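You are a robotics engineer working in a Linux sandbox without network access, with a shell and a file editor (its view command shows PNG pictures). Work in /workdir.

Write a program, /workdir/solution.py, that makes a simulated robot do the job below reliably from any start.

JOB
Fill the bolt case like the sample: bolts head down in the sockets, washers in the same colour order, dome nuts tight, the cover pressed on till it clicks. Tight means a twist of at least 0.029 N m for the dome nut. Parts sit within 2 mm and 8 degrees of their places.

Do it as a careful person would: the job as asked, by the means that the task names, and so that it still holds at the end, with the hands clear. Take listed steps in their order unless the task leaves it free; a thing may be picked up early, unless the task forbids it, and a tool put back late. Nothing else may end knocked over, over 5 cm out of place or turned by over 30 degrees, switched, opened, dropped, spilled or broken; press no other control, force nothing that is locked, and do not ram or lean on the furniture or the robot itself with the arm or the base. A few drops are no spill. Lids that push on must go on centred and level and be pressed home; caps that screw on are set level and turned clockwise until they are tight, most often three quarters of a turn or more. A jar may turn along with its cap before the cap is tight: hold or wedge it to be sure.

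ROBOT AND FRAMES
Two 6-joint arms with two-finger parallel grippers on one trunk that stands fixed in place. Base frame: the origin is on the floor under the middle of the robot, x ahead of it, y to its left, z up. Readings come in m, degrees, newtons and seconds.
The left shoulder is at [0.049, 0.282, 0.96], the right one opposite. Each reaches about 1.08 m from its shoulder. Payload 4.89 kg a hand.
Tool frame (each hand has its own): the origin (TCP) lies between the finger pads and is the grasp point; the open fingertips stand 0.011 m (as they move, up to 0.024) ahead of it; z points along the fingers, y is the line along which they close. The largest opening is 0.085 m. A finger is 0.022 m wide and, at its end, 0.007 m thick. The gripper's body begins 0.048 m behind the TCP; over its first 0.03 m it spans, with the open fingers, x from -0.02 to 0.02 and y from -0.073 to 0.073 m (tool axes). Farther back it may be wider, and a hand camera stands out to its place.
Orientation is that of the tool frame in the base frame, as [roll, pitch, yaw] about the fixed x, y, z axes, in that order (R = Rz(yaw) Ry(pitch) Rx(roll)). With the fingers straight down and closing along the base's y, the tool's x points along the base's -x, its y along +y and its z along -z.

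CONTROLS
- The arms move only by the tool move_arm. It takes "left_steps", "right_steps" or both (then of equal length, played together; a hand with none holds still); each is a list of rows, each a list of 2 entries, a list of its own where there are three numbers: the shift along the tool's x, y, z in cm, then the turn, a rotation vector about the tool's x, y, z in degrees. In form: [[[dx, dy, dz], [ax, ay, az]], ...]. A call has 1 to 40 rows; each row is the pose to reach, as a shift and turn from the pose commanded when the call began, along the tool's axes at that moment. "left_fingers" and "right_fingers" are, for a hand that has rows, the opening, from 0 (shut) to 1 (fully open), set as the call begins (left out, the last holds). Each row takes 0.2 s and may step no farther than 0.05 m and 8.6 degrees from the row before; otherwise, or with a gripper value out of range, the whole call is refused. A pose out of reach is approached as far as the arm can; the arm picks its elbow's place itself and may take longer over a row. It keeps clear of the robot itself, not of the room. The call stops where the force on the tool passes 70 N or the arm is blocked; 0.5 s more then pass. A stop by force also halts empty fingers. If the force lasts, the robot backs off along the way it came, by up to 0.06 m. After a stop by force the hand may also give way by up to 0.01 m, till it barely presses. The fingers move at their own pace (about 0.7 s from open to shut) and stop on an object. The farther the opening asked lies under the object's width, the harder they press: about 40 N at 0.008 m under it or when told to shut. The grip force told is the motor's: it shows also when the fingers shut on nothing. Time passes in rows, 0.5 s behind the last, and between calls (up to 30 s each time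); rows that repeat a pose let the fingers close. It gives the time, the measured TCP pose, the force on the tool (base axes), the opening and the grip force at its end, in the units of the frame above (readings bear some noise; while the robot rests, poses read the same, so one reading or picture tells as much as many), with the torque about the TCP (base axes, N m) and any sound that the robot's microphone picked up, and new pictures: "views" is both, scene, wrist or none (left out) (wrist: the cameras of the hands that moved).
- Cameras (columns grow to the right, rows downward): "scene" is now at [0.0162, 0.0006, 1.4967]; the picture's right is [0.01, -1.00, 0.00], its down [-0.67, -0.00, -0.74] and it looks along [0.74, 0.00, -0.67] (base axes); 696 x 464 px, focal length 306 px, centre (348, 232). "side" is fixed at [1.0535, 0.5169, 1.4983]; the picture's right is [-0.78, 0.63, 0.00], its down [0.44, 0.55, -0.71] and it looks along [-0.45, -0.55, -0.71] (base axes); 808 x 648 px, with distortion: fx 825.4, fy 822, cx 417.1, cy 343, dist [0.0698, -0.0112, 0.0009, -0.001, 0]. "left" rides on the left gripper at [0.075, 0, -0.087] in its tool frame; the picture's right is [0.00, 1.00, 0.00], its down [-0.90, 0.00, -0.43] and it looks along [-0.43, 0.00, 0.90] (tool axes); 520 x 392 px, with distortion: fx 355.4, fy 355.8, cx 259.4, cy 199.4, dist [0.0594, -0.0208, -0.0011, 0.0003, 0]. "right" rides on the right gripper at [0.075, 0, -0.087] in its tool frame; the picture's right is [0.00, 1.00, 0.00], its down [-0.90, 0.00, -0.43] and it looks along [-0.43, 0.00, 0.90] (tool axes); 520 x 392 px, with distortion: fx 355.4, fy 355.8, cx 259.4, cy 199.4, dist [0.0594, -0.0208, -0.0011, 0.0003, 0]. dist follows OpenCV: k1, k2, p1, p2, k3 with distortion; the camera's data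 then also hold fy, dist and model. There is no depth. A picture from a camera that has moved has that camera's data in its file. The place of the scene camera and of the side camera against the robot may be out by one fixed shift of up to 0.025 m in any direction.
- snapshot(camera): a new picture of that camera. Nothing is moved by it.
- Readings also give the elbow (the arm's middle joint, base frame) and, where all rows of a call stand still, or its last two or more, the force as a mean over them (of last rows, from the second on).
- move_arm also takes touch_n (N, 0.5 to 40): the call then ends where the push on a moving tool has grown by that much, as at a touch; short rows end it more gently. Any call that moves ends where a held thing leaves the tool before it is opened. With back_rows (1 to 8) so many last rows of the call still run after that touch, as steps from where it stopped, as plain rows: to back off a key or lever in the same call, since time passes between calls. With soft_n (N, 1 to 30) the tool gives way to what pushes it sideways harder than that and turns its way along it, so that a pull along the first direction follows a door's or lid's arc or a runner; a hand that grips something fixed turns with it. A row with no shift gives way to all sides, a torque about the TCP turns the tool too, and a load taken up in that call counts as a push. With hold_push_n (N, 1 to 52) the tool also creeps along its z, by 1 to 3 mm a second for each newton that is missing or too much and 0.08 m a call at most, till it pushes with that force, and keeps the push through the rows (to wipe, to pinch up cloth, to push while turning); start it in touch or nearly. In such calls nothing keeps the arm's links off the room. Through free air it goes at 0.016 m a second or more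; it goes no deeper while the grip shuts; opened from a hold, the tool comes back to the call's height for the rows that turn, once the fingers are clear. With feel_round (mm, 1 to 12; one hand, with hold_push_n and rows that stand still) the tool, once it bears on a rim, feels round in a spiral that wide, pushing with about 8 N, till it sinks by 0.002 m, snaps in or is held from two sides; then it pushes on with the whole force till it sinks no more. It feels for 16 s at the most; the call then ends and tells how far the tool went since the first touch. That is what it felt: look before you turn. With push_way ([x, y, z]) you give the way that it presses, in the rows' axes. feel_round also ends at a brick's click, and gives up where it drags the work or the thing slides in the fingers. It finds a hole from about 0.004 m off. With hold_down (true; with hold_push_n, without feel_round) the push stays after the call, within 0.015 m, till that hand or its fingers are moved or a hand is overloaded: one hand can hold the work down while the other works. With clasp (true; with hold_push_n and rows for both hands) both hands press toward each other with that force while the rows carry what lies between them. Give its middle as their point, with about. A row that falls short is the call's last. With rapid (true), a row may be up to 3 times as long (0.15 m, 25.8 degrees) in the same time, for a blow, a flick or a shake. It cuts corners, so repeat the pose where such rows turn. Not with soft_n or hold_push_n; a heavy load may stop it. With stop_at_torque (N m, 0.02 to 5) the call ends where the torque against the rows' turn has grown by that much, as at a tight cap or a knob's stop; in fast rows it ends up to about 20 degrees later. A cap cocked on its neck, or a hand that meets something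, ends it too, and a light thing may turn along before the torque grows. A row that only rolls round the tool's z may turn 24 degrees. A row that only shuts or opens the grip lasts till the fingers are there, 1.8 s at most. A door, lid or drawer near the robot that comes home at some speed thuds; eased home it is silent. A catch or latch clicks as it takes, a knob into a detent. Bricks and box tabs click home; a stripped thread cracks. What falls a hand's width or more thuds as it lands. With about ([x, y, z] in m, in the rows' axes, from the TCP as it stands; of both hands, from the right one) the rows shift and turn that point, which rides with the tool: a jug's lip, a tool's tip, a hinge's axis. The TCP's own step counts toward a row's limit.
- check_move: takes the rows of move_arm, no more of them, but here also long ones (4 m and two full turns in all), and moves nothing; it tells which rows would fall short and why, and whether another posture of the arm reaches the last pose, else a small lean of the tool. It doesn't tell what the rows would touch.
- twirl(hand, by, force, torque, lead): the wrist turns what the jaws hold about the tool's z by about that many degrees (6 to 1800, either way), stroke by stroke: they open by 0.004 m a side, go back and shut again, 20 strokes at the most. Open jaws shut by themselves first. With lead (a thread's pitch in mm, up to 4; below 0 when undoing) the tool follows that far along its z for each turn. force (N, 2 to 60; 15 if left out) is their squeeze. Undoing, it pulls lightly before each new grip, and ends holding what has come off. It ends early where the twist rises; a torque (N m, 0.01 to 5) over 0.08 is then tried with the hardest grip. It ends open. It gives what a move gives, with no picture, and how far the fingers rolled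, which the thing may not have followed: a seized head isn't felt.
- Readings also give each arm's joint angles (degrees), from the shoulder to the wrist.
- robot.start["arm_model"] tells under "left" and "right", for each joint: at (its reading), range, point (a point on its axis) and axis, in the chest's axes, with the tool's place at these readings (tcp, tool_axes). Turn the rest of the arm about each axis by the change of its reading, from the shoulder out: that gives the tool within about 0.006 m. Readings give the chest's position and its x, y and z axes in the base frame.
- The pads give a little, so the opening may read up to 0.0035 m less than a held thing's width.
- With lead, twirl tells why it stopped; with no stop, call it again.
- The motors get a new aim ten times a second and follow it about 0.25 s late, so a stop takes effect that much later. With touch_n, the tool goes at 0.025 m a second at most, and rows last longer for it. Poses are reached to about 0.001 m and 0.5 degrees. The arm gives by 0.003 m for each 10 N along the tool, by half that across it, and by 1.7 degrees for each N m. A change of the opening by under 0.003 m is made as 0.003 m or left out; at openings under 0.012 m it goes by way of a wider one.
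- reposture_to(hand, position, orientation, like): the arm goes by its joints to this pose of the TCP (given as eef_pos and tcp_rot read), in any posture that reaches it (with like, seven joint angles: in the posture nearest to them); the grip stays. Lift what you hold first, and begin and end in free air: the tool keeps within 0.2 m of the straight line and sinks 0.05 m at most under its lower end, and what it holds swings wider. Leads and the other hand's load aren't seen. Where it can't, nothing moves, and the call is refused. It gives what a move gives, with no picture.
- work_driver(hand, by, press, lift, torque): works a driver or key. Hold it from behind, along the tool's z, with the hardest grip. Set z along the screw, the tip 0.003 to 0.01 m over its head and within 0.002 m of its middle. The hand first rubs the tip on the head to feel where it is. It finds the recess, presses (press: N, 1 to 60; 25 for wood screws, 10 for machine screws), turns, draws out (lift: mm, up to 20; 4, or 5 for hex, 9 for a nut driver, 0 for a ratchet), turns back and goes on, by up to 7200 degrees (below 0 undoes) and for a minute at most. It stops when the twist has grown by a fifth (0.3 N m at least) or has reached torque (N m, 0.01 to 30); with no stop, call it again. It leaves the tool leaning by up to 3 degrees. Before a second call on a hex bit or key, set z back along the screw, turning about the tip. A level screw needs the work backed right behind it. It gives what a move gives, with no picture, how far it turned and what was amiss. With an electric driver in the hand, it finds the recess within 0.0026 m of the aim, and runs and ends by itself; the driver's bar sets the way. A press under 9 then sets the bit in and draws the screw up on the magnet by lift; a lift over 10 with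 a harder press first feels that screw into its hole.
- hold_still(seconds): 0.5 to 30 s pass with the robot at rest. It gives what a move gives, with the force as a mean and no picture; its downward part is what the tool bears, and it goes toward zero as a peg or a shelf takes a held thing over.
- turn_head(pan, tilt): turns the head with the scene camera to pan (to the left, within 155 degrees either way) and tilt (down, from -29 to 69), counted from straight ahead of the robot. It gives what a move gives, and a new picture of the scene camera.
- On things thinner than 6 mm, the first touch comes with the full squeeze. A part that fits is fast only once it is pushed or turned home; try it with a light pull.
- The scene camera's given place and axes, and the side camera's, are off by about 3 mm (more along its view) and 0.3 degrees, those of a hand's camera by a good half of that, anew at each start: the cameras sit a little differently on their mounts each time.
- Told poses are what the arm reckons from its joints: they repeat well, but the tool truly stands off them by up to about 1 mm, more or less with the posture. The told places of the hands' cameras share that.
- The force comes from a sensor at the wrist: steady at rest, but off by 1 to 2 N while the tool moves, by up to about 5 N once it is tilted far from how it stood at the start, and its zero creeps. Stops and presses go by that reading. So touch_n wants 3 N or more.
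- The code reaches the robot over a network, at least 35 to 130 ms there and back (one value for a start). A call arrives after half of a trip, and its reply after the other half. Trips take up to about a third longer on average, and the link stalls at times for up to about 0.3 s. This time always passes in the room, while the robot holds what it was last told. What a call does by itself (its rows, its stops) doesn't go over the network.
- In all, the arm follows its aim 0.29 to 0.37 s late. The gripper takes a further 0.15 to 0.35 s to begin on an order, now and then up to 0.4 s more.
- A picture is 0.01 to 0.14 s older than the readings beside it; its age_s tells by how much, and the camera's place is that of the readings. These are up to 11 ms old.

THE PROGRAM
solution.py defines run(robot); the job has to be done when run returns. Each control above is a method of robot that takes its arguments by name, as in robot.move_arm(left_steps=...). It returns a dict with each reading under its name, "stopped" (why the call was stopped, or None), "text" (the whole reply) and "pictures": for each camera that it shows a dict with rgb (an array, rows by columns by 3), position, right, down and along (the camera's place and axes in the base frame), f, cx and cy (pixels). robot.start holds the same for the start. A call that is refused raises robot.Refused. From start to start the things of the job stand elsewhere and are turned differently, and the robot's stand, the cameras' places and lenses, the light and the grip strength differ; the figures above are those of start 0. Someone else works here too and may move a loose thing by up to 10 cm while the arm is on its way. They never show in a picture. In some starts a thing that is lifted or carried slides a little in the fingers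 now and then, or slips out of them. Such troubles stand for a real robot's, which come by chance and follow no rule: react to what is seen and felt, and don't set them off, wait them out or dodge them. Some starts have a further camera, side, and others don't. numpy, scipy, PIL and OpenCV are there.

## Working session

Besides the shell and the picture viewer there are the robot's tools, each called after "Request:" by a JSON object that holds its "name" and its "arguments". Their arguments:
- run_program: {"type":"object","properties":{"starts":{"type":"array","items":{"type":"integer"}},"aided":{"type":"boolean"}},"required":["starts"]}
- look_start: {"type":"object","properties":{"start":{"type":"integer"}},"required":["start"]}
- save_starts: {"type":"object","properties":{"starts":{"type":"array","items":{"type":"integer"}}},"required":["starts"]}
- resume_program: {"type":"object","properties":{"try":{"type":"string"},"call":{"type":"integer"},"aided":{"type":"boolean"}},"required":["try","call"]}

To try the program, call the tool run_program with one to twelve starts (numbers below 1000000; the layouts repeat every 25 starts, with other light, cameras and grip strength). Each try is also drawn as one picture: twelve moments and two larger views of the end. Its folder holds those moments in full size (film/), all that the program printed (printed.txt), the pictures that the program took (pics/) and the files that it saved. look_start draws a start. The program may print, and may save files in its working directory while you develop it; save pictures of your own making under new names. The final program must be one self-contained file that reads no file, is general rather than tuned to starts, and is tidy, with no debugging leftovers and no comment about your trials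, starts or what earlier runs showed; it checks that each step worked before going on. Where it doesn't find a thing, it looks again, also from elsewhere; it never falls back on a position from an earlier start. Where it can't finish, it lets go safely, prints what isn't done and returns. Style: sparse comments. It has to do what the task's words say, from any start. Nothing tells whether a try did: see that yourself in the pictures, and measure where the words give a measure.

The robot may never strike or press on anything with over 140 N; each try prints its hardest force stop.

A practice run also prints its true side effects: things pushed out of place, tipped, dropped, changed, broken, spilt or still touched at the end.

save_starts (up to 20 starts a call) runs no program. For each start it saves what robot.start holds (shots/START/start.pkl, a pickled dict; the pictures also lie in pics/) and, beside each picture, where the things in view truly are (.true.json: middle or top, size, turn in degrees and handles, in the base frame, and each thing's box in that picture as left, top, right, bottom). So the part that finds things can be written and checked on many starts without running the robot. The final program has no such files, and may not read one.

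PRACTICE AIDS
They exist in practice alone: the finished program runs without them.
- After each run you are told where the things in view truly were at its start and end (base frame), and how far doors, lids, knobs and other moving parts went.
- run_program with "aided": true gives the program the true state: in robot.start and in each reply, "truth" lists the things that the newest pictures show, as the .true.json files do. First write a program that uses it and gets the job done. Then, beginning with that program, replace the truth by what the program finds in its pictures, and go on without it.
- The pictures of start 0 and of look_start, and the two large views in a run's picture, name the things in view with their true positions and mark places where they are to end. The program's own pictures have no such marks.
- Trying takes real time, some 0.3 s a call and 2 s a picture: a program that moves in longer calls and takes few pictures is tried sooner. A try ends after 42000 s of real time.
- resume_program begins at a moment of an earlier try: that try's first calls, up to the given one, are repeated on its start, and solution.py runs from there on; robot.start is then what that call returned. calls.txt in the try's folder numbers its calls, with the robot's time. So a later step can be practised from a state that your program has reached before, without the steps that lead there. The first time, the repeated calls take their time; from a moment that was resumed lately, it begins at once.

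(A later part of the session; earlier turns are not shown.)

```bash
cd /workdir && cat src/d_plan.py src/e_job.py
```

```text
@dataclass(frozen=True)
class Grip:
    """How a part is taken; heights are those of the fingertips' edge over its foot."""
    width: float
    wide: float
    lowest: float
    highest: float
    period: float


GRIPS = {"bolt": Grip(6 * MM, 20 * MM, 5.5 * MM, 11 * MM, 15),
         "washer": Grip(20 * MM, 30 * MM, 1.2 * MM, 3.6 * MM, 15),
         "nut": Grip(10 * MM, 20 * MM, 1.5 * MM, 4.8 * MM, 60),
         "cover": Grip(50 * MM, 66 * MM, 16 * MM, 22 * MM, 180),
         "lying bolt": Grip(11.5 * MM, 26 * MM, 1.5 * MM, 3.9 * MM, 15),
         "lying nut": Grip(11.5 * MM, 22 * MM, 1.5 * MM, 3.9 * MM, 15),
         "lying washer": Grip(20 * MM, 32 * MM, 1.5 * MM, 3.9 * MM, 15),
         "lying cover": Grip(50 * MM, 80 * MM, 24 * MM, 30 * MM, 180)}
LOOK_RISE = 40 * MM
LEANS = (0, 5, 10, 15, 20, 25, 30)
STROKE = 120


@dataclass(frozen=True)
class Way:
    """How the hand leans, and how far from the pads' middle the part sits."""
    lean: float
    aside: float

    def edge_height(self, grip):
        sine = np.sin(np.radians(self.lean))
        return grip.lowest + PAD_HALF * abs(sine) - self.aside * sine

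    def pose(self, grip, at, yaw):
        axes = tool_axes(yaw, self.lean)
        return at + UP * self.edge_height(grip) - axes @ [self.aside, 0, tip_depth(grip.width)], axes


def ways_to_hold(form, awkward):
    """The usual ways; with awkward, also those that only serve to get a part out of a corner."""
    if "cover" in form:
        return [Way(lean, 0.0) for lean in LEANS]
    ways = [Way(lean, min(lean * 0.4, 5) * MM) for lean in LEANS]
    if awkward:
        leans = (0, 6, 10, -10, 20, -20, 27, 35, -30, -40)
        ways += [Way(lean, aside * MM) for lean in leans for aside in (0, 7.5, -7.5)]
    return [way for way in ways if way.edge_height(GRIPS[form]) <= GRIPS[form].highest]


@cache
def hand_points(grip):
    """Points on the fingers, open and shut, the gripper's body, its camera and the wrist, in the tool frame."""
    lumps = [pair for sections in finger_sections(grip.wide) for pair in itertools.pairwise(sections)]
    lumps += [sections[:2] for sections in finger_sections(grip.width - 2 * MM)]
    lumps.append([rectangle(0.045, 0.1, -0.03, 0.03, z) for z in (-0.068, -0.12)])
    lumps.append([rectangle(-0.038, 0.038, -0.038, 0.038, z) for z in (-0.062, -0.1)])
    lumps.append([rectangle(-0.05, 0.05, -0.05, 0.05, z) for z in (-0.14, -0.3)])
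    points = []
    for low, high in lumps:
        for corners in np.linspace(low, high, 4):
            points += [np.linspace(corners[k - 1], corners[k], 4, endpoint=False) for k in range(4)]
    return np.vstack(points)


def pose_costs(arm, grip, way, at, yaws, blocks, rise=LOOK_RISE, least_room=1.5 * MM):
    """For each yaw, how awkward it is to hold a part there; infinite where it can't be done."""
    near = [block for block in blocks if block.distance(at) < 0.08 + 0.3 * abs(np.sin(np.radians(way.lean)))]
    costs = []
    for yaw in yaws:
        tcp, axes = way.pose(grip, at, yaw)
        stretch, heading = arm.posture(tcp + UP * rise, axes)
        roll = abs(yaw - heading)
        if stretch > STRETCH_LIMIT or roll > 160 or abs(yaw) > 172:
            costs.append(np.inf)
            continue
        points = tcp + hand_points(grip) @ axes.T + UP * np.array([0, rise / 2])[:, None, None]
        room = min([block.distance(points).min() for block in near], default=1.0)
        tight = max(0, 1 - room / (9 * MM))
        costs.append(np.inf if room < least_room else roll / 15 + max(roll - 135, 0) + 30 * tight**2)
    return np.array(costs)


@dataclass
class Plan:
    cost: float
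    arm: Arm = None
    way: Way = None
    pick_yaw: float = 0.0
    place_yaw: float = 0.0

    def __bool__(self):
        return bool(np.isfinite(self.cost))


def plan_carry(arms, part, goal, goal_yaw, blocks, awkward=False, screw=False):
    """The best way to take a part and set it down at the goal, turned to goal_yaw if given."""
    grip = GRIPS[part.form]
    askew = awkward and part.form == "nut"
    period = 15 if askew else grip.period
    picks = wrap(part.yaw + 90, period) + np.arange(-180, 181, period)
    places = np.arange(-180.0, 181, 15) + (0 if goal_yaw is None else wrap(goal_yaw, 15))
    apart = places[None, :] - picks[:, None]
    pairing = np.abs(apart) / 60
    if goal_yaw is not None:
        pairing[np.abs(wrap(part.yaw + apart - goal_yaw, SYMMETRY[part.form])) > 1] = np.inf
    if askew:
        off_flats = np.abs(wrap(picks - part.yaw - 90, 60))
        pairing += np.where(off_flats < 20, off_flats, np.inf)[:, None]
    if part.lying:
        pairing += (np.abs(wrap(picks - part.yaw, 180)) / 9 + np.abs(wrap(picks - part.yaw, 90)) / 2)[:, None]
    best = Plan(np.inf)
    for way, arm in itertools.product(ways_to_hold(part.form, awkward), arms):
        effort = abs(way.lean) + 3 * max(abs(way.lean) - 20, 0) + (5 if abs(way.aside) > 5 * MM else 0)
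        if effort >= best.cost:
            continue
        costs = pose_costs(arm, grip, way, part.at, picks, blocks)[:, None] + pairing + effort
        if costs.min() >= best.cost:
            continue
        costs = costs + pose_costs(arm, grip, way, goal, places, blocks)
        if screw:
            strokes, span = pose_costs(arm, grip, way, goal, places, blocks, 4 * MM), STROKE // 15
            costs = costs + [strokes[j - span:j + 1].max() if j >= span else np.inf for j in range(len(places))]
        i, j = np.unravel_index(costs.argmin(), costs.shape)
        if costs[i, j] < best.cost:
            best = Plan(costs[i, j], arm, way, picks[i], places[j])
    return best


# By kind: the way a lying part is taken, and the lean at which it then stands nearly upright
STANDING_UP = {"bolt": (Way(-55, 1.2 * MM), Way(25, 0.0)), "nut": (Way(-55, -11.9 * MM), Way(15, 0.0)),
               "washer": (Way(-25, -4 * MM), Way(25, 0.0))}


def plan_standing_up(arms, part, blocks):
    ways, grip = STANDING_UP[part.kind], GRIPS[part.form]
    yaws = wrap(part.yaw + np.arange(0, 360, SYMMETRY[part.form]), 360)
    plans = [Plan(sum(pose_costs(arm, grip, way, part.at, [yaw], blocks)[0] for way in ways), arm, ways[0], yaw, yaw)
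             for arm in arms for yaw in yaws]
    best = min(plans, key=lambda plan: plan.cost)
    return best if best.cost < 20 else Plan(np.inf)


TRAVEL_HEIGHT, SEARCH_DEPTH = 0.118, 0.145
# Places to look at, from the tray; all but the first two of an arm are used only while something is missing
SURVEY = {"right": [(-0.12, -0.12), (-0.01, -0.17), (-0.12, 0.0), (0.07, -0.19), (-0.06, -0.26), (0.0, -0.03)],
          "left": [(-0.12, 0.19), (-0.01, 0.22), (-0.12, 0.36), (-0.01, 0.38), (0.07, 0.22), (-0.02, 0.05)]}


class Bench:
    """Knows where things are, and moves the arms about to see them."""

    def __init__(self, robot):
        self.arms = [Arm(robot, "right"), Arm(robot, "left")]
        self.out = set(self.arms)
        self.parts, self.may_lie, self.mishaps = [], False, 0

    def park(self, arm):
        if arm in self.out:
            home = arm.base + [0.48, 0, 0.1]
            arm.travel(home, tool_axes(0), min(home[2], arm.aim[2] + 0.12))
            self.out.discard(arm)

    def call(self, arm):
        for other in self.arms:
            if other is not arm:
                self.park(other)
        self.out.add(arm)

    def go(self, arm, tcp, axes, opening=None, look=False):
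        self.call(arm)
        arm.travel(tcp, axes, self.tray[2] + TRAVEL_HEIGHT, opening, views="wrist" if look else "none")
        return arm.view() if look else None

    def look_at(self, arm, target, distance, yaw=0.0, lean=0.0):
        """A picture with the open hand pointing at the target, leaned outward as far as its reach needs."""
        across = np.cross(target - arm.base, UP)
        for outward in range(0, 46, 3):
            axes = rotmat(outward * across / np.linalg.norm(across)) @ tool_axes(yaw, lean)
            tcp = target - axes[:, 2] * distance
            tcp[2] = max(tcp[2], self.tray[2] + 0.095)
            if arm.reaches(tcp, axes):
                return self.go(arm, tcp, axes, FULL_OPENING, look=True)
        raise Mishap(f"the {arm.side} arm can't get a view of {np.round(target, 2)}")

    def nearest_arm(self, at):
        return min(self.arms, key=lambda arm: np.linalg.norm(arm.base - at))

    def from_tray(self, x, y):
        return self.tray + turn("z", self.tray_yaw) @ [x, y, 0]

    def fixtures(self):
        """The nest's plate, its rails, the tray and the sample, whose margin is given up when a step gets hard."""
        boxes = [(self.tray, 34, 108, 4.5), (self.tray, 33, 92, 7), (self.tray, 24, 83, 13),
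                 (self.sample, 28 - min(self.mishaps, 4), 90, 68)]
        return [Block(at, self.tray_yaw, np.array([x, y]) * MM, height * MM) for at, x, y, height in boxes]

    def blocks(self, *but):
        return self.fixtures() + [part.block() for part in self.parts if part not in but]

    def find_case(self):
        for arm, ys in zip(self.arms * 2, [(-0.07, 0.04), (0.2, 0.09), (-0.25, -0.16), (0.0, 0.1)]):
            self.call(arm)
            views = []
            for y in ys:
                arm.travel(arm.base * [0, 0, 1] + [0.68, y, 0.11], tool_axes(0, 10), 0.0, FULL_OPENING,
                           views="wrist")
                views.append(arm.view())
            z = table_height(views, (0.82, np.mean(ys)))
            for view in views:
                if found := find_tray(view, z):
                    self.tray, self.tray_yaw = found
                    self.sample = self.from_tray(SAMPLE_BEHIND, 0)
                    for each in self.arms:
                        each.table = self.tray[2]
                    return
        raise Trouble("the tray was not found")

    def read_colours(self):
        """The hues of the sample's washers, socket by socket."""
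        arms = sorted(self.arms, key=lambda arm: np.linalg.norm(arm.base - self.tray))
        for distance, arm in itertools.product((0.17, 0.13, 0.22), arms):
            view = self.look_at(arm, self.from_tray(0.04, 0), distance)
            if found := read_sample(view, arm.on_table(self.from_tray(SAMPLE_BEHIND, 0)), self.tray_yaw):
                gaps = [abs(wrap(a - b, 360)) for a, b in itertools.combinations(found[1], 2)]
                if min(gaps) > 15:
                    self.sample, self.hues = found
                    return
        raise Trouble("the sample's colours could not be read")

    def note(self, seen):
        """Takes a sighting into the list of loose parts; bolt or nut is told from all views together."""
        for part in self.parts:
            near = np.linalg.norm(part.at[:2] - seen.at[:2]) < 9 * MM
            if part.kind == seen.kind == "cover" or (near and "cover" not in (part.kind, seen.kind)):
                part.at, part.yaw, part.hue, part.kind, part.lying = seen.at, seen.yaw, seen.hue, seen.kind, seen.lying
                part.share = max(part.share, seen.share)
                part.boltness += seen.boltness
                if part.kind in ("bolt", "nut"):
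                    part.kind = "bolt" if part.boltness > 0 else "nut"
                return
        self.parts.append(seen)

    def observe(self, arm, view, centre, half, cover=True, leniency=0.0):
        """Brings the list of loose parts up to date from a picture."""
        if cover and (seen := find_cover(view, centre, half, arm.table, arm.wood, self.fixtures())):
            dbg("      cover", seen)  # DEV
            if seen.share > FOUND_SHARE["cover"]:
                self.note(seen)
        for seen in find_parts(view, centre, half, arm.table, arm.wood, self.fixtures(), self.may_lie, leniency):
            if seen.at[0] < self.tray[0] + SEARCH_DEPTH:
                self.note(seen)
        covers = [part.block() for part in self.parts if part.kind == "cover"]
        self.parts = [part for part in self.parts if part.kind == "cover" or not (
            any(block.distance(part.at) < 3 * MM for block in covers) or is_gone(view, part, arm.wood))]

    def scan(self, arm, target, distance=0.2, yaw=0.0, leniency=0.0):
        view = self.look_at(arm, target, distance, yaw, lean=6)
        if arm.wood is None:
            arm.wood = table_colour(view, self.tray)
        self.observe(arm, view, np.array([self.tray[0], target[1]]), (0.22, 0.25), leniency=leniency)

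    def search(self, enough):
        """Looks over the table from one place after another till enough is found."""
        for (yaw, leniency), arm in itertools.product([(0, 0.0), (60, 0.04), (-20, 0.12)], self.arms):
            for x, y in SURVEY[arm.side]:
                if enough():
                    return
                self.scan(arm, self.from_tray(x, y), yaw=-arm.sign * yaw, leniency=leniency)
            self.may_lie = True

    def free_spots(self, near, room, part=None):
        """Places on the table with room round them, or round the part if it stood there; the nearest first."""
        middle, half = self.from_tray(-0.01, 0.06), np.array([0.115, 0.28])
        outline = np.zeros((1, 3))
        if part and part.kind == "cover":
            outline = level_grid((0, 0), COVER_HALF, 12 * MM, 0.0).reshape(-1, 3) @ turn("z", part.yaw).T
            half -= np.abs(outline).max(0)[:2] - 20 * MM
        spots = level_grid(middle, half, 10 * MM, self.tray[2]).reshape(-1, 3)
        gaps = np.min([block.distance(spots[:, None] + outline).min(1) for block in self.blocks(part)], axis=0)
        order = np.argsort(np.linalg.norm(spots - near, axis=1))
        return spots[order][gaps[order] >= min(room, gaps.max())]

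    def feel_top(self, arm, top, half_width, above, below):
        """The height at which the shut fingers meet a top expected here, or None."""
        heading = arm.posture(top, tool_axes(0))[1]
        for lean in LEANS:
            axes = tool_axes(heading, lean)
            tip = np.array([0, 3.5 * MM, tip_depth(0)])
            rise = min(half_width, 11 * MM) * np.tan(np.radians(lean))
            tcp = top + UP * (rise + above) - axes @ tip
            if arm.reaches(tcp + UP * 0.02, axes):
                break
        if np.linalg.norm(arm.aim[:2] - tcp[:2]) > 0.03 or arm not in self.out:
            self.go(arm, tcp + UP * 0.01, axes, 0)
        else:
            arm.travel(tcp + UP * 0.01, axes, tcp[2] + 0.015, 0)
        arm.move(tcp, rest=1)
        met = arm.touch_down(above + below)
        return (arm.tcp + arm.axes @ tip)[2] - rise if met else None

    def calibrate(self, arm):
        """Feels the table's height, and finds how the hand's camera sits from pictures all round."""
        for x, y in ((-0.08, 0.15), (-0.1, 0.22), (-0.03, 0.2)):
            near = self.from_tray(x, arm.sign * y)
            spot = self.free_spots(near, 0.035)[0]
            heading = arm.posture(spot, tool_axes(0))[1]
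            views = [self.look_at(arm, spot, distance, heading + yaw, lean) for yaw, lean, distance in
                     [(-110, 0, 0.1), (-55, 0, 0.1), (0, 18, 0.11), (55, 0, 0.1), (110, 0, 0.1), (0, 0, 0.17),
                      (0, 0, 0.1)]]
            self.observe(arm, views[-1], spot, (0.09, 0.09), cover=False)
            spot = self.free_spots(spot, 0.03)[0]
            if bare_share(views[-1], spot, 16 * MM, arm.wood) < 0.95:
                continue
            height = self.feel_top(arm, spot, 1.0, 6 * MM, 8 * MM)
            if height is None:
                continue
            arm.table = height
            mount, mismatch = calibrate(views, spot, arm.table, arm.wood)
            dbg(arm.side, "table", arm.table, "mount", mount * 1000, mismatch)  # DEV
            if mismatch < 0.25:
                arm.mount = mount
                return
        raise Trouble(f"the {arm.side} hand's camera could not be calibrated")

    def survey(self):
        self.find_case()
        for arm in self.arms:
            for x, y in SURVEY[arm.side][:2]:
                self.scan(arm, self.from_tray(x, y))
            self.calibrate(arm)
        self.search(lambda: len(self.parts) >= 3 * len(SOCKET_YS) + 1)
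        arm = self.nearest_arm(self.tray)
        if found := fit_tray(self.look_at(arm, self.tray, 0.1), self.tray, self.tray_yaw, 6 * MM):
            self.tray[:2], self.tray_yaw = found[0][:2], found[1]
        self.tray[2] = np.mean([arm.table for arm in self.arms])
        self.read_colours()
        dbg("sample", self.sample, np.array(self.hues))  # DEV
        dbg("tray", self.tray, self.tray_yaw, *self.parts, sep="\n")  # DEV
```

```bash
cd /workdir && sed -n 1,270p src/f_work.py
```

```text
# By kind: what is there before it, the height over the collar at which it meets that, and at which it ends
STACK = {"bolt": (SOCKET, 0.0, -HEAD_HEIGHT), "washer": (BOLT_IN_SOCKET, BOLT_TIP, 0.0),
         "nut": (WASHER_ON_BOLT, BOLT_TIP, WASHER_HEIGHT)}
KINDS = list(STACK)
# The radius and the height over the collar of what a socket is filled with, from the collar itself on
LAYERS = [(10 * MM, 0.0), (3 * MM, BOLT_TIP), (10 * MM, WASHER_HEIGHT), (6 * MM, WASHER_HEIGHT + NUT_HEIGHT)]
TIGHT, FREE_STROKES, TIGHT_STROKE, BRAKE_PUSH = 0.029, 14, 79, 15
LEAST_SQUEEZE, TRIES = 2, 12


@dataclass
class Hold:
    """A part in the hand: its foot in the tool frame, and its yaw less the tool's."""
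    part: Part
    plan: Plan
    foot: np.ndarray
    twist: float
    width: float
    edges: np.ndarray

    def pose(self, at, yaw):
        axes = tool_axes(yaw, self.plan.way.lean)
        return at - axes @ self.foot, axes

    def arc(self, at, start, end):
        """Poses that turn the part where it stands."""
        return [self.pose(at, yaw) for yaw in np.linspace(start, end, int(abs(end - start) / 24.5) + 2)[1:]]

    def at(self):
        return self.plan.arm.tcp + self.plan.arm.axes @ self.foot

    def lost(self):
        return self.plan.arm.opening < self.width - 2 * MM or self.plan.arm.squeeze < LEAST_SQUEEZE


class Job(Bench):
    def __init__(self, robot):
        super().__init__(robot)
        self.hold = self.astray = self.case_before = self.case_empty = None
        self.tray_offsets = {arm.side: [] for arm in self.arms}
        self.filled = [0] * len(SOCKET_YS)

    def collar(self, arm, socket):
        return arm.on_table(self.from_tray(0, SOCKET_YS[socket])) + UP * COLLAR_TOP

    def stacks(self):
        return [Block(self.from_tray(0, y), 0.0, np.zeros(2), COLLAR_TOP + height, radius)
                for y, count in zip(SOCKET_YS, self.filled) for radius, height in LAYERS[:count + 1]]

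    def view_case(self):
        return self.look_at(self.nearest_arm(self.tray), self.from_tray(0.015, 0), 0.16)

    # Taking and putting down

    def fetch(self, kind, wanted, goal, goal_yaw=None):
        """Takes up one of the wanted parts so that it can be brought to the goal."""
        def direct(part, blocks):
            if part.lying:
                return Plan(np.inf)
            return plan_carry(self.arms, part, goal, goal_yaw, blocks, screw=kind == "nut")

        if self.case_empty and self.may_lie and kind != "cover" and not wanted():
            self.case_before = None
            self.clear_case(Part(kind, self.tray, 0.0, 0.0))
        self.case_before = self.case_before or self.view_case()
        self.case_empty = self.case_empty or self.case_before
        for tried in range(7):
            self.search(wanted)
            if not wanted():
                raise Trouble(f"a {kind} was not found")
            plan, part = min(((direct(part, self.blocks(part)), part) for part in wanted()), key=lambda o: o[0].cost)
            if plan:
                self.pick(part, plan)
                return self.hold
            if tried:
                self.prepare(part, direct)
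            else:
                self.scan(self.nearest_arm(self.tray), self.from_tray(-0.06, 0))
        raise Mishap(f"the {kind} could not be got ready")

    def prepare(self, part, direct):
        """Brings a part that can't go straight to its goal one step nearer to that."""
        if part.lying and (plan := plan_standing_up(self.arms, part, self.blocks(part))):
            return self.stand_up(part, plan)
        suits = partial(plan_standing_up, self.arms) if part.lying else direct
        if self.relay(part, self.from_tray(-0.12, 0) * [1, 0, 1], suits):
            return
        for other in sorted(self.parts, key=lambda other: other.block().distance(part.at))[1:3]:
            if plan_carry(self.arms, part, part.at, None, self.blocks(part, other), awkward=True):
                if self.relay(other, other.at, lambda moved, _: moved.block().distance(part.at) > 0.05):
                    return
        self.parts.remove(part)
        self.rescue(part, lambda _: part.at[:2], 5 * MM)

    def relay(self, part, near, suits):
        """Moves a part to a free place that suits; tells whether there was one."""
        blocks = self.blocks(part)
        if not plan_carry(self.arms, part, part.at, None, blocks, awkward=True):
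            return False
        yaws = range(-180, 180, 30) if part.lying else [part.yaw if part.kind == "cover" else None]
        for spot, yaw in itertools.product(self.free_spots(near, 0.028, part)[:300:5], yaws):
            if all(suits(replace(part, at=spot + [x * MM, y * MM, 0], yaw=(yaw or 0.0) + y), blocks)
                   for x, y in ((6, 6), (6, -6), (-5, 0))):
                if plan := plan_carry(self.arms, part, spot, yaw, blocks, awkward=True):
                    dbg("relay to", spot, yaw)  # DEV
                    self.pick(part, plan)
                    self.set_down(spot, plan.place_yaw)
                    return True
        return False

    def stand_up(self, part, plan):
        """Takes a lying part with the hand tipped far one way, and sets it down with the hand tipped the other."""
        self.pick(part, plan)
        hold, arm = self.hold, plan.arm
        spot = hold.part.at - turn("z", hold.part.yaw)[:, 0] * 4 * MM
        hold.foot = arm.axes.T @ (spot + UP * SHAPES[hold.part.form].level - arm.tcp) * [1, 0, 1]
        hold.plan.way, hold.part.lying = STANDING_UP[part.kind][1], False
        self.set_down(spot, hold.plan.pick_yaw)

    def look_closely(self, arm, view, part):
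        """The part as the picture shows it, or None if it isn't there."""
        at = arm.on_table(part.at)
        if part.kind == "cover":
            seen = fit_cover(view, at, part.yaw)
        elif view.tool[2, 2] > -0.7:
            # From so low down the kinds can't be told apart.
            fit = fit_shape(view, SHAPES[part.form], at, 3 * MM, part.yaw + np.arange(-10.0, 11, 5))
            return replace(part, at=fit.at, yaw=fit.yaw) if fit.share > 0.25 else None
        else:
            seen = identify(view, part.kind == "washer", at, 5 * MM, self.may_lie)
        dbg("  look", seen)  # DEV
        same = part.kind != "washer" or abs(wrap(seen.hue - part.hue, 360)) < 20
        there = seen.share > CLOSE_SHARE[seen.kind] and not is_gone(view, seen, arm.wood)
        return seen if same and there else None

    def approach(self, part, plan):
        """Goes over a part and looks again; gives the part as it is seen from there, and the yaw to take it at."""
        arm, grip = plan.arm, GRIPS[part.form]
        tcp, axes = plan.way.pose(grip, arm.on_table(part.at), plan.pick_yaw)
        above = UP * 0.1 + axes[:, 0] * 0.03 if part.kind == "cover" else UP * LOOK_RISE
        view = self.go(arm, *arm.within_reach(tcp + above, axes), grip.wide, look=True)
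        seen = self.look_closely(arm, view, part)
        self.parts.remove(part)
        if seen is None:
            self.scan(arm, part.at)
            raise Mishap(f"the {part.kind} was not where it had been")
        self.observe(arm, view, seen.at, (0.07, 0.1) if part.kind == "cover" else (0.05, 0.05), cover=False)
        seen.share = max(seen.share, part.share)
        self.parts = [other for other in self.parts if np.linalg.norm(other.at - seen.at) > 9 * MM] + [seen]
        turned = 0.0 if part.form in ("bolt", "washer") else wrap(seen.yaw - part.yaw, SYMMETRY[part.form])
        if seen.form != part.form or abs(turned) > 30:
            seen.boltness *= 10
            raise Mishap(f"the {part.form} was a {seen.form} at {seen.yaw:.0f} degrees")
        yaw = plan.pick_yaw + turned
        if np.isinf(pose_costs(arm, grip, plan.way, seen.at, [yaw], self.blocks(seen), 0.02, 0.1 * MM)[0]):
            raise Mishap(f"there is no room to grip the {part.kind}")
        return seen, yaw

    def pick(self, part, plan):
        dbg("pick", part, plan.arm.side, plan.cost, plan.way.aside * 1000, plan.way.lean, plan.pick_yaw, plan.place_yaw)  # DEV
        part, yaw = self.approach(part, plan)
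        self.parts.remove(part)
        self.grasp(part, replace(plan, pick_yaw=yaw))

    def look_again(self, arm, part, why):
        self.may_lie = True
        arm.move(*arm.within_reach(arm.aim + UP * 25 * MM, arm.aim_axes), step=0.012)
        self.scan(arm, arm.on_table(part.at), 0.17)
        return Mishap(why)

    def grasp(self, part, plan, deeper=5 * MM):
        """Comes down on a part and shuts the fingers; beside one that lies, they first feel for the ground."""
        arm, grip = plan.arm, GRIPS[part.form]
        tcp, axes = plan.way.pose(grip, part.at, plan.pick_yaw)
        arm.move(tcp + UP * 34 * MM, axes)
        arm.move(tcp + UP * 6 * MM * part.lying, step=4 * MM, rest=1, touch_n=6)
        if arm.stopped:
            raise self.look_again(arm, part, f"the fingers met something above the {part.kind}")
        if part.lying and arm.touch_down(6 * MM + deeper):
            arm.move(arm.tcp + UP * 0.7 * MM, rest=1)
        arm.set_fingers(grip.width - 5 * MM if part.kind == "cover" else 0, views="wrist")
        dbg("  grip", arm.opening * 1000, arm.squeeze, (arm.tcp - tcp) * 1000, near_truth(arm))  # DEV
        least, most = (3 * MM, grip.wide - 4 * MM) if part.lying else (grip.width - 3 * MM, grip.width + 1.5 * MM)
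        if not least < arm.opening < most or arm.squeeze < LEAST_SQUEEZE:
            arm.set_fingers(grip.wide)
            raise self.look_again(arm, part, f"the grip missed the {part.kind}")
        foot = arm.axes.T @ (part.at - arm.tcp) * [1, 0, 1]
        self.hold = Hold(part, plan, foot, part.yaw - yaw_of(arm.axes), arm.opening, edges_in_gap(arm.view(), foot))
        self.astray = part

    def bring(self, at, yaw):
        """Carries the held part over a place, checks that it still sits as it did, and gives the picture."""
        hold, arm = self.hold, self.hold.plan.arm
        view = self.go(arm, *hold.pose(at, yaw), look=True)
        if hold.lost():
            raise Mishap(f"the {hold.part.kind} slipped out of the fingers")
        shift = slide(hold.edges, edges_in_gap(view, hold.foot))
        dbg("  in hand", shift * 1000, arm.opening * 1000, hold.at() * 1000, near_truth(arm))  # DEV
        # Edges behind the part can feign a slide, so after two mishaps the touch decides.
        if hold.part.kind != "cover" and abs(shift) > 0.5 * MM and self.mishaps < 2:
            raise Mishap(f"the {hold.part.kind} slid in the fingers")
        return view

    def let_go(self, rise=30 * MM, **options):
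        arm = self.hold.plan.arm
        arm.release(self.hold.width + 8 * MM)
        self.hold = None
        arm.move(arm.aim + UP * rise, step=0.012, **options)

    def set_down(self, spot, yaw):
        """Stands the held part on the table."""
        hold, arm = self.hold, self.hold.plan.arm
        spot = arm.on_table(spot)
        self.go(arm, *hold.pose(spot + UP * LOOK_RISE, yaw))
        arm.move(hold.pose(spot + UP * 10 * MM, yaw)[0], step=4 * MM, touch_n=5)
        if not arm.stopped:
            arm.touch_down(20 * MM)
        if hold.lost():
            raise Mishap(f"the {hold.part.kind} slipped out of the fingers")
        self.parts.append(replace(hold.part, at=arm.on_table(hold.at()), yaw=yaw + hold.twist))
        self.astray = None
        self.let_go()

    def recover(self):
        """After a mishap: puts back what the hand holds, or looks for what it lost."""
        if self.hold and not self.hold.lost():
            self.set_down(self.hold.part.at, self.hold.plan.pick_yaw)
        elif self.hold:
            arm, at, kind = self.hold.plan.arm, self.hold.at(), self.hold.part.kind
            self.hold, self.may_lie, known = None, True, self.loose(kind)
            for yaw, leniency in ((0, 0.0), (50, 0.04), (-50, 0.08)):
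                if all(part in known for part in self.loose(kind)):
                    self.scan(arm, arm.on_table(at), 0.15, yaw, leniency)
        if self.astray and self.mishaps < TRIES / 2 and not (self.astray.kind == "cover" and self.loose("cover")):
            self.clear_case(self.astray)
        self.astray = None

    def clear_case(self, part):
        """Compares the case with how it looked before this step, or else empty, and takes a stray part off."""
        arm, view, cover = self.nearest_arm(self.tray), self.view_case(), part.kind == "cover"
        grid = level_grid(self.tray, (0.1, 0.18), 0.7 * MM, arm.table + COLLAR_TOP)
        watched = self.fixtures()[0].distance(grid * [1, 1, 0]) < (0.1 if cover else 0.02)
        filled = [block for block in self.stacks() if block.height > COLLAR_TOP and not self.case_before]
        for block in filled + [other.block() for other in self.parts]:
            watched &= ~block.hides(view, grid, 4 * MM)
        if found := find_stray(self.case_before or self.case_empty, view, grid, arm.wood, watched, part.kind):
            self.may_lie = True
            self.rescue(replace(part, yaw=found[1]), partial(view.cast, found[0]), COLLAR_TOP + BOLT_TIP + MM)

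    def rescue(self, part, place_at, highest):
        """Moves a part, however it lies, to a free place; the fingers go as low as the things round it allow."""
        blocks = self.blocks() + self.stacks()
        yaw = part.yaw if part.kind == "cover" else None
        for lift in sorted({0.0} | {block.height + 0.5 * MM for block in blocks if block.height < highest}):
            z = self.tray[2] + lift
            part = replace(part, at=np.append(place_at(z + 4 * MM), z), lying=True)
            if not plan_carry(self.arms, part, part.at, None, blocks, awkward=True):
                continue
            for spot in self.free_spots(self.from_tray(-0.12, 0), 0.03, part)[:300:15]:
                if plan := plan_carry(self.arms, part, spot, yaw, blocks, awkward=True):
                    arm, grip = plan.arm, GRIPS[part.form]
                    dbg("rescue", part, lift * 1000, arm.side, plan.cost, plan.way.aside * 1000, plan.way.lean, plan.pick_yaw, plan.place_yaw)  # DEV
                    part.at = arm.on_table(part.at) + UP * lift
                    self.go(arm, *plan.way.pose(grip, part.at + UP * LOOK_RISE, plan.pick_yaw), grip.wide)
                    self.grasp(part, plan, deeper=max(1, 2 * self.mishaps - 3) * MM)
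                    part.at, part.lying = spot, False
                    self.set_down(spot, plan.place_yaw)
                    self.parts.pop()
```

```bash
cd /workdir && sed -n 271,520p src/f_work.py; cat inj.py harness.py
```

```text
                    return self.scan(arm, spot, 0.15)
        raise Mishap(f"a {part.kind} lies where the fingers can't take it")

    def attempt(self, step):
        self.astray, self.mishaps = None, 0
        while True:
            try:
                self.recover()
                return step()
            except Mishap:
                dbg("MISHAP", __import__("sys").exc_info()[1])  # DEV
                self.mishaps += 1
                if self.mishaps == TRIES:
                    raise

    # Filling the sockets

    def fill(self, socket, count):
        """Lays parts till the socket has so many."""
        while self.filled[socket] < count:
            (self.set_bolt, self.set_washer, self.set_nut)[self.filled[socket]](socket)
            self.filled[socket] += 1
            self.astray = self.case_before = None

    def obstructed(self, socket):
        """If this is not the step's first mishap, the socket's last part counts as knocked out of place."""
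        if self.mishaps and self.filled[socket]:
            self.filled[socket] -= 1
            self.may_lie = True
        return Mishap(f"socket {socket + 1} doesn't take its {self.hold.part.kind}")

    def lower_onto(self, socket, yaw):
        """Lowers the held part onto a socket till it touches; gives the collar's middle."""
        hold, arm = self.hold, self.hold.plan.arm
        shape, entry, end = STACK[hold.part.kind]
        collar = self.collar(arm, socket)
        view = self.bring(collar + UP * LOOK_RISE, yaw)
        fit = locate(view, shape, collar, 4 * MM, yaw=self.tray_yaw)
        dbg("  target", (fit.at - collar) * 1000, fit.share)  # DEV
        if fit.share < 0.35:
            raise self.obstructed(socket)
        self.tray_offsets[arm.side].append(fit.at - collar)
        arm.move(hold.pose(fit.at + UP * (entry + 10 * MM), yaw)[0], step=4 * MM, touch_n=6)
        if arm.stopped:
            raise Mishap(f"the {hold.part.kind} met something above its socket")
        arm.settle(*hold.pose(fit.at + UP * (entry + 4 * MM), yaw))
        met = arm.touch_down(entry - end + 12 * MM)
        dbg("  touch", met, (hold.at() - fit.at) * 1000, arm.force, near_truth(arm))  # DEV
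        if hold.lost() or not met:
            raise Mishap(f"the {hold.part.kind} did not meet its socket")
        return fit.at

    def loose(self, kind):
        return [part for part in self.parts if part.kind == kind]

    def lacking(self, kind):
        return sum(count <= KINDS.index(kind) for count in self.filled)

    def hex_parts(self, kind):
        """The surest of the loose bolts or nuts; failing those, the most doubtful of too many of the other kind."""
        other = "nut" if kind == "bolt" else "bolt"
        if not self.loose(kind) and len(self.loose(other)) > self.lacking(other):
            part = min(self.loose(other), key=lambda part: abs(part.boltness))
            if abs(part.boltness) < 1:
                part.kind, part.boltness = kind, 0.0
        return sorted(self.loose(kind), key=lambda part: -part.share)[:self.lacking(kind)]

    def set_bolt(self, socket):
        flats = self.tray_yaw + 30
        hold = self.fetch("bolt", lambda: self.hex_parts("bolt"), self.collar(self.arms[0], socket), flats)
        arm, yaw = hold.plan.arm, hold.plan.place_yaw
        yaw += wrap(flats - hold.twist - yaw, 60)
        for _ in range(3):
            collar = self.lower_onto(socket, yaw)
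            if hold.at()[2] < collar[2] - 0.8 * MM:
                break
        else:
            arm.move(arm.aim, rest=1, hold_push_n=8, feel_round=2, push_way=(arm.aim_axes.T @ -UP).tolist())
            arm.bear_down(3)
            dbg("  felt", (hold.at() - collar) * 1000, arm.force, near_truth(arm))  # DEV
        self.let_go(15 * MM)
        height = self.feel_top(arm, collar + UP * BOLT_TIP, 2.2 * MM, 7 * MM, 6 * MM)
        dbg("  bolt tip", height and (height - collar[2]) * 1000, near_truth(arm))  # DEV
        if height is None or abs(height - collar[2] - BOLT_TIP) > 1.8 * MM:
            raise Mishap(f"the bolt did not go down into socket {socket + 1}")

    def washers_for(self, socket):
        """The loose washers whose colour is nearer to this socket's in the sample than to any other's."""
        return [part for part in self.loose("washer")
                if np.argmin(np.abs(wrap(np.array(self.hues) - part.hue, 360))) == socket]

    def set_washer(self, socket):
        hold = self.fetch("washer", lambda: self.washers_for(socket), self.collar(self.arms[0], socket))
        arm = hold.plan.arm
        for _ in range(3):
            collar = self.lower_onto(socket, hold.plan.place_yaw)
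            if hold.at()[2] < collar[2] + 6 * MM:
                break
        else:
            raise self.obstructed(socket)
        self.let_go(collar[2] + LOOK_RISE - hold.at()[2], rest=1, views="wrist")
        view = arm.view()
        fit = locate(view, WASHER_ON_BOLT, collar, 4 * MM)
        dbg("  washer", (fit.at - collar) * 1000, fit.share, washer_hue(view, fit.at), near_truth(arm))  # DEV
        same_colour = abs(wrap(washer_hue(view, fit.at) - hold.part.hue, 360)) < 20
        if np.linalg.norm(fit.at - collar) > 1.5 * MM or not same_colour:
            raise Mishap(f"the washer doesn't lie flat in socket {socket + 1}")

    def set_nut(self, socket):
        hold = self.fetch("nut", lambda: self.hex_parts("nut"), self.collar(self.arms[0], socket))
        arm = hold.plan.arm
        collar = self.lower_onto(socket, hold.plan.place_yaw)
        if not -4 * MM < hold.at()[2] - collar[2] - BOLT_TIP < 2 * MM:
            raise Mishap("the nut did not go onto its bolt")
        self.run_down(collar)
        self.tighten(collar)
        self.let_go(12 * MM)
        top = collar + UP * (WASHER_HEIGHT + NUT_HEIGHT)
        height = self.feel_top(arm, top, 0, 7 * MM, 5 * MM)
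        dbg("  nut top", height and (height - collar[2]) * 1000, near_truth(arm))  # DEV
        if height is None or abs(height - top[2]) > 1.8 * MM:
            raise Trouble(f"the nut in socket {socket + 1} is not down on its washer")

    def run_down(self, collar):
        """Turns the held nut clockwise, stroke by stroke, till it is nearly on its washer."""
        hold, arm = self.hold, self.hold.plan.arm
        start, wide = hold.plan.place_yaw, GRIPS["nut"].wide
        tcp, axes = hold.plan.way.pose(GRIPS["nut"], np.zeros(3), 0)
        for stroke in range(FREE_STROKES):
            foot = collar + UP * (BOLT_TIP - MM - (stroke + 0.5) * STROKE / 360 * THREAD_PITCH)
            arm.follow([hold.pose(foot, start)] * 4 + hold.arc(foot, start, start - STROKE), 0, rapid=True)
            dbg("   stroke", stroke, arm.opening * 1000, arm.force, (hold.at() - foot) * 1000, near_truth(arm))  # DEV
            if hold.lost():
                raise Mishap("the nut came off its bolt")
            hold.foot = -axes.T @ tcp
            arm.follow([arm.stay()] * 4 + hold.arc(foot, start - STROKE, start), wide, rapid=True)

    def tighten(self, collar):
        """Turns the nut on, with a push that brakes the bolt's head, till three strokes have shown it tight.

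        The wrist reads so small a twist only roughly. So a stroke counts only if the nut is also seen to spring
        back with its bolt when let go, and if the fingers have not slid down onto the washer.
        """
        hold, arm = self.hold, self.hold.plan.arm
        seat = collar + UP * WASHER_HEIGHT
        yaw = start = hold.plan.place_yaw
        push_per_squeeze, shown = 0.42, 0
        for _ in range(20):
            arm.follow(hold.arc(seat + UP * 1.7 * MM, yaw, start), rapid=True)
            arm.set_fingers(0, loaded=True)
            if hold.lost():
                raise Mishap("the nut came off its bolt")
            z0 = (hold.at() - seat)[2] * 1000  # DEV
            push = min(push_per_squeeze * arm.squeeze, BRAKE_PUSH)
            sunk, yaw = seat + UP * (1.7 * MM - push * GIVE_PER_NEWTON), start - TIGHT_STROKE
            arm.follow([hold.pose(sunk, start)] * 3 + hold.arc(sunk, start, yaw), loaded=True, rapid=True)
            twist, on_washer = arm.twist_about(seat), hold.at()[2] < seat[2] - 0.7 * MM
            held = arm.squeeze, arm.force, z0, (hold.at() - seat) * 1000  # DEV
            arm.follow([hold.pose(np.append(seat[:2], hold.at()[2]), yaw)] * 2, loaded=True)
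            arm.set_fingers(GRIPS["nut"].wide, views="wrist")
            spring = wrap(locate(arm.view(), NUT, seat, 2 * MM, SYMMETRY["nut"]).yaw - 30 - yaw, 60)
            if on_washer:
                push_per_squeeze *= 0.85
            elif spring > 9:
                push_per_squeeze *= 1.06
                shown += twist - arm.twist_about(seat) > TIGHT
            dbg("   tight", spring, shown, *held, near_truth(arm))  # DEV
            if shown == 3:
                return
            start = hold.plan.place_yaw - 20 + wrap(yaw + spring - hold.plan.place_yaw + 20, 60)
        raise Trouble("a nut does not get tight")

    # The cover

    def set_cover(self):
        hold = self.fetch("cover", lambda: self.loose("cover"), self.tray + UP * COVER_SEAT, self.tray_yaw)
        arm, yaw = hold.plan.arm, hold.plan.place_yaw
        seat = self.seat_of_cover(arm)
        self.bring(seat + UP * LOOK_RISE, yaw)
        for x, y in ((0, 0), (0, 1.3), (0, -1.3), (1, 0), (-1, 0)):
            aim = seat + turn("z", self.tray_yaw) @ [x, y, 0] * MM
            arm.move(hold.pose(aim + UP * 14 * MM, yaw)[0], step=4 * MM, touch_n=6)
            if arm.stopped:
                break
            arm.settle(*hold.pose(aim + UP * 10 * MM, yaw))
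            arm.touch_down(18 * MM)
            dbg("  cover", (hold.at() - seat) * 1000, arm.force, near_truth(arm))  # DEV
            if hold.lost():
                break
            if hold.at()[2] < seat[2] + 2.3 * MM:
                return self.let_go()
            arm.move(arm.aim + UP * 10 * MM)
        raise Mishap("the cover did not go over the tray")

    def seat_of_cover(self, arm):
        """Where the cover's foot ends, as this arm has seen the sockets."""
        offset = np.median(self.tray_offsets[arm.side] or [np.zeros(3)], axis=0)
        return arm.on_table(self.tray + offset) + UP * COVER_SEAT

    def press_cover(self):
        arm = self.nearest_arm(self.tray)
        top = self.seat_of_cover(arm) + UP * COVER_HEIGHT
        height = self.feel_top(arm, top, 1.0, 10 * MM, 5 * MM)
        dbg("  cover top", height and (height - top[2]) * 1000, near_truth(arm))  # DEV
        if height is None:
            raise Trouble("the cover is not on the tray")
        for force in (25, 38, 50):
            arm.bear_down(force, rows=8)
            arm.bear_down(3)
            dbg("  sounds", arm.sounds, near_truth(arm))  # DEV
            if any("snap" in sound or "click" in sound for each in self.arms for sound in each.sounds):
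                return
        raise Trouble("the cover did not click")

    def clear_hands(self):
        """Stands down whatever is held, and takes both arms away."""
        self.astray = None
        with suppress(Trouble):
            self.recover()
        if self.hold:
            self.let_go()
        for arm in self.arms:
            with suppress(Mishap):
                self.park(arm)


def run(robot):
    job = Job(robot)  # FINAL
    job, skip = dev_job(robot)  # DEV
    steps = [("look over the table", job.survey)]
    for count, kind in enumerate(KINDS, 1):
        steps += [(f"{kind} {socket + 1}", partial(job.fill, socket, count)) for socket in range(len(SOCKET_YS))]
    steps += [("set the cover on", job.set_cover), ("press the cover home", job.press_cover)]
    steps = steps[skip:]  # DEV
    try:
        while steps:
            step_mark(job, steps)  # DEV
            job.attempt(steps[0][1])
            steps.pop(0)
        print("The case is filled and closed.")
    except (Trouble, robot.Refused) as trouble:
        print(f"Stopped: {trouble}. Not done: {', '.join(name for name, _ in steps)}.")
    job.clear_hands()

INJECT=dict(p=0.22,p_cover=0.0,n=1,seed=3,rows=(6,14))


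# ---- dev harness
import pickle as _pk, time as _tm, traceback as _tb
np.set_printoptions(suppress=True,precision=4,linewidth=200,legacy='1.25')
_dbg=[]
def dbg(*a,sep=' '):
    def f(x):
        if isinstance(x,Part): return '%s %s yaw %.0f sh %.2f hue %.0f b %.2f'%(x.form,np.round(x.at*1000,1),x.yaw,x.share,x.hue,x.boltness)
        if isinstance(x,(float,np.floating)): return '%.4g'%x
        if isinstance(x,np.ndarray) and np.abs(x).max()>2: return str(np.round(x,1))
        return str(x)
    _dbg.append(('[%d] '%REC.n if REC else '')+sep.join(map(f,a)))
REC=None
def near_truth(arm):
    out=[]
    for t in (arm.reply.get("truth") or []):
        if np.linalg.norm(np.array(t['centre'])[:2]-arm.tcp[:2])<0.02 and 'tray' not in t['name']: out.append('%s(%d,%d,%d y%d t%d)'%(t['name'].split()[-1][:4],*np.round(np.array(t['centre'])*1000),t['yaw'],t['tilt']))
    return ' '.join(out)
class _Rec:
    def __init__(s,r): s._r=r; s.log=[]; s.start=r.start; s.Refused=r.Refused; s.n=0
    def __getattr__(s,k):
        f=getattr(s._r,k)
        def g(**a):
            o=f(**a); s.n+=1
            s.log.append((k,a,{x:y for x,y in o.items()}))
            if o.get('heard'): dbg('HEARD',o['heard'])
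            if o.get('stopped') and 'changed by as much' not in o['stopped']: dbg('STOPPED',o['stopped'])
            return o
        return g
_run=globals().get("run_exp",run)
def run(robot):
    global REC
    REC=r=_Rec(robot); t0=_tm.time()
    try: _run(r)
    except BaseException:
        dbg(_tb.format_exc()); raise
    finally:
        dbg('real time',_tm.time()-t0)
        st={k:v for k,v in robot.start.items() if k!='pictures'}
        _pk.dump((st,r.log),open('log.pkl','wb'))
        open('debug.txt','w').write('\n'.join(_dbg)+'\n')
def freeze(job):
    """the job's state as plain data"""
    import copy
    def plain(x):
        if isinstance(x,Arm): return ('arm',x.side)
        if isinstance(x,View): return None
        if isinstance(x,(Part,Plan,Hold,Way)): return (type(x).__name__,{k:plain(v) for k,v in vars(x).items()})
        if isinstance(x,(list,set)): return type(x)(plain(v) for v in x)
        return x
    return _pk.dumps(({k:plain(v) for k,v in vars(job).items()},
        [{k:(v if k!='reply' else {a:b for a,b in v.items() if a!='pictures'}) for k,v in vars(a).items() if k!='robot'} for a in job.arms]))
def thaw(robot,text):
    import base64,zlib
    d,arms=_pk.loads(zlib.decompress(base64.b64decode(text)))
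    A={}
    for a in arms:
        A[a['side']]=arm=object.__new__(Arm); vars(arm).update(a); arm.robot=robot
    def real(x):
        if isinstance(x,tuple) and len(x)==2 and isinstance(x[0],str):
            if x[0]=='arm': return A[x[1]]
            o=object.__new__(globals()[x[0]]); vars(o).update({k:real(v) for k,v in x[1].items()}); return o
        if isinstance(x,(list,set)): return type(x)(real(v) for v in x)
        return x
    job=object.__new__(Job); vars(job).update({k:real(v) for k,v in d.items()})
    return job

STATES={}
def step_mark(job,steps):
    dbg("==",steps[0][0],max(a.reply["clock"] for a in job.arms))
    if DROPS['job']: DROPS['rng']=np.random.default_rng([DROPS['seed'],len(steps),int(abs(job.tray[1])*1e5) if len(steps)<15 else 0]); DROPS['left']=DROPS['n']
    if REC:
        import base64,zlib
        STATES[REC.n]=(15-len(steps),base64.b64encode(zlib.compress(freeze(job))).decode())
        _pk.dump(STATES,open('states.pkl','wb'))
def dev_job(robot):
    job,skip=(thaw(robot,STATE),SKIP) if 'STATE' in globals() else (Job(robot),0)
    if 'INJECT' in globals(): inject(job,**INJECT)
    return job,skip

# ---- injected drops
DROPS={'p':0.0,'left':0,'rng':None,'job':None,'kinds':('bolt','washer','nut','cover'),'rows':(5,13)}
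_follow=Arm.follow
def _dropping(self,poses,opening=None,**o):
    job=DROPS['job']
    if job and job.hold and DROPS['left'] and job.hold.part.kind in DROPS['kinds'] and len(poses)>=9 and o.get('views')=='wrist' and DROPS['rng'].random()<DROPS.get('p_'+job.hold.part.kind,DROPS['p']):
        DROPS['left']-=1
        k=int(min(DROPS['rng'].integers(*DROPS['rows']),len(poses)-3))
        _follow(self,poses[:k-2])
        if self.stopped: return
        _follow(self,poses[k-2:k+2],job.hold.width+7*MM); _follow(self,[self.stay()]*5,max(job.hold.width-5*MM,0),**o)
        dbg('INJECTED DROP',job.hold.part.kind,'row',k,'of',len(poses),'at',(job.hold.at()-job.tray)*1000)
        self.stopped='injected drop'
        return
    return _follow(self,poses,opening,**o)
Arm.follow=_dropping
def inject(job,p,n,seed=0,**k):
    DROPS.update(job=job,p=p,left=n,n=n,seed=seed,rng=np.random.default_rng(int(job.arms[0].tcp[0]*1e4)+seed),**k)
```

```bash
cd /workdir && sed -n 30,80p runs/034_start20/debug.txt | cut -c1-200
```

```text
[17]       blob nut [792.4 118.9 799.1] yaw 23 sh 0.26 hue 0 b -0.05
[17]       blob bolt [795.5 202.9 799.1] yaw 22 sh 0.88 hue 0 b 0.14
[17]       blob nut [801.1 154.9 799.1] yaw 17 sh 0.37 hue 0 b -0.05
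[17]       blob bolt [808.6 251.6 799.1] yaw 40 sh 0.88 hue 0 b 0.17
[17]       blob washer [813.8 340.2 799.1] yaw 0 sh 0.74 hue 143 b 0.00
[17]       blob nut [834.7  40.1 799.1] yaw 13 sh 0.30 hue 0 b -0.05
[17]       blob nut [839.3  76.9 799.1] yaw 16 sh 0.29 hue 0 b -0.02
[17]       blob nut [842.   97.9 799.1] yaw 19 sh 0.29 hue 0 b -0.11
[17]       blob nut [845.5 125.3 799.1] yaw 20 sh 0.27 hue 0 b -0.12
[17]       blob bolt [837.3 155.7 799.1] yaw 10 sh 0.34 hue 0 b 0.01
[17]       blob washer [862.4 321.4 799.1] yaw 0 sh 0.69 hue -93 b 0.00
[17]       blob washer [871.6 282.1 799.1] yaw 0 sh 0.55 hue 1 b 0.00
[17]       blob bolt [915.7 181.3 799.1] yaw 7 sh 0.86 hue 0 b 0.22
[17]       blob bolt [955.2 247.7 799.1] yaw -5 sh 0.87 hue 0 b 0.20
[17]       blob washer [960.7 179.  799.1] yaw 0 sh 0.63 hue -136 b 0.00
[17]       blob nut [1103.4  301.   799.1] yaw 47 sh 0.41 hue 0 b -0.09
[18]       blob nut [808.8 251.7 799.1] yaw 40 sh 0.94 hue 0 b -0.02
[18]       blob washer [814.9 340.7 799.1] yaw 0 sh 0.85 hue 141 b 0.00
[18]       blob nut [816.7 153.1 799.1] yaw -5 sh 0.28 hue 0 b -0.08
[18]       blob bolt [841.9 150.  799.1] yaw -0 sh 0.31 hue 0 b 0.01
[18]       blob bolt [846.6 137.8 799.1] yaw 2 sh 0.32 hue 0 b 0.01
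[18]       blob washer [863.1 321.7 799.1] yaw 0 sh 0.82 hue -85 b 0.00
[18]       blob washer [871.3 281.9 799.1] yaw 0 sh 0.77 hue 1 b 0.00
[18]       blob bolt [916.4 181.3 799.1] yaw 31 sh 0.84 hue 0 b 0.17
[18]       blob bolt [955.7 247.6 799.1] yaw 45 sh 0.87 hue 0 b 0.19
[18]       blob washer [962.3 179.3 799.1] yaw 0 sh 0.76 hue -138 b 0.00
[18]       blob nut [1102.9  300.5  799.1] yaw 47 sh 0.38 hue 0 b -0.05
[25]       blob bolt [794.8 102.1 799.1] yaw -4 sh 0.18 hue 0 b 0.02
[25]       blob nut [795.7 202.9 799.1] yaw 23 sh 0.90 hue 0 b -0.01
[25]       blob bolt [801.9 155.4 799.1] yaw 1 sh 0.24 hue 0 b 0.02
[25]       blob bolt [809.2 251.4 799.1] yaw 39 sh 0.83 hue 0 b 0.21
[25]       blob nut [847.1 131.5 799.1] yaw 39 sh 0.25 hue 0 b -0.07
[25]       blob washer [872.2 282.2 799.1] yaw 0 sh 0.51 hue 0 b 0.00
[25]       blob bolt [916.3 181.3 799.1] yaw 27 sh 0.76 hue 0 b 0.37
[27] STOPPED stopped in row 2 (left hand): the force on the tool passed its limit at 71 N (the readings are from after the stop); the commanded pose is now the measured one
[28] left table 0.8331 mount [ 0.5 -0.4 -3.2  0.2 -2.5 -1.2] 0.4263
[35]       blob bolt [777.1 219.6 833.1] yaw 55 sh 0.52 hue 0 b 0.13
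[35]       blob bolt [787.3 258.3 833.1] yaw 5 sh 0.43 hue 0 b 0.00
[35]       blob washer [794.9 330.7 833.1] yaw 0 sh 0.14 hue 130 b 0.00
[35]       blob washer [834.2 315.  833.1] yaw 0 sh 0.14 hue -68 b 0.00
[35]       blob washer [838.  281.3 833.1] yaw 0 sh 0.19 hue 1 b 0.00
[38] left table 0.7993 mount [-0.6799 -0.8151 -0.7165 -1.1754 -1.3177 -0.3256] 0.07628
[40] sample [0.9922 0.0453 0.7993] [ 143.4  -92.8   -4.6 -134. ]
[40] tray
[0.8996 0.0448 0.7994]
-0.08204
cover [814.4  73.5 799.1] yaw -7 sh 0.72 hue 0 b 0.00
nut [781.1 -59.5 799.1] yaw 24 sh 0.72 hue 0 b -0.29
nut [ 853.4 -115.1  799.1] yaw 11 sh 0.80 hue 0 b -0.52
nut [889.4 -92.4 799.1] yaw 55 sh 0.75 hue 0 b -0.53
nut [ 914.1 -136.   799.1] yaw 51 sh 0.80 hue 0 b -0.41
```

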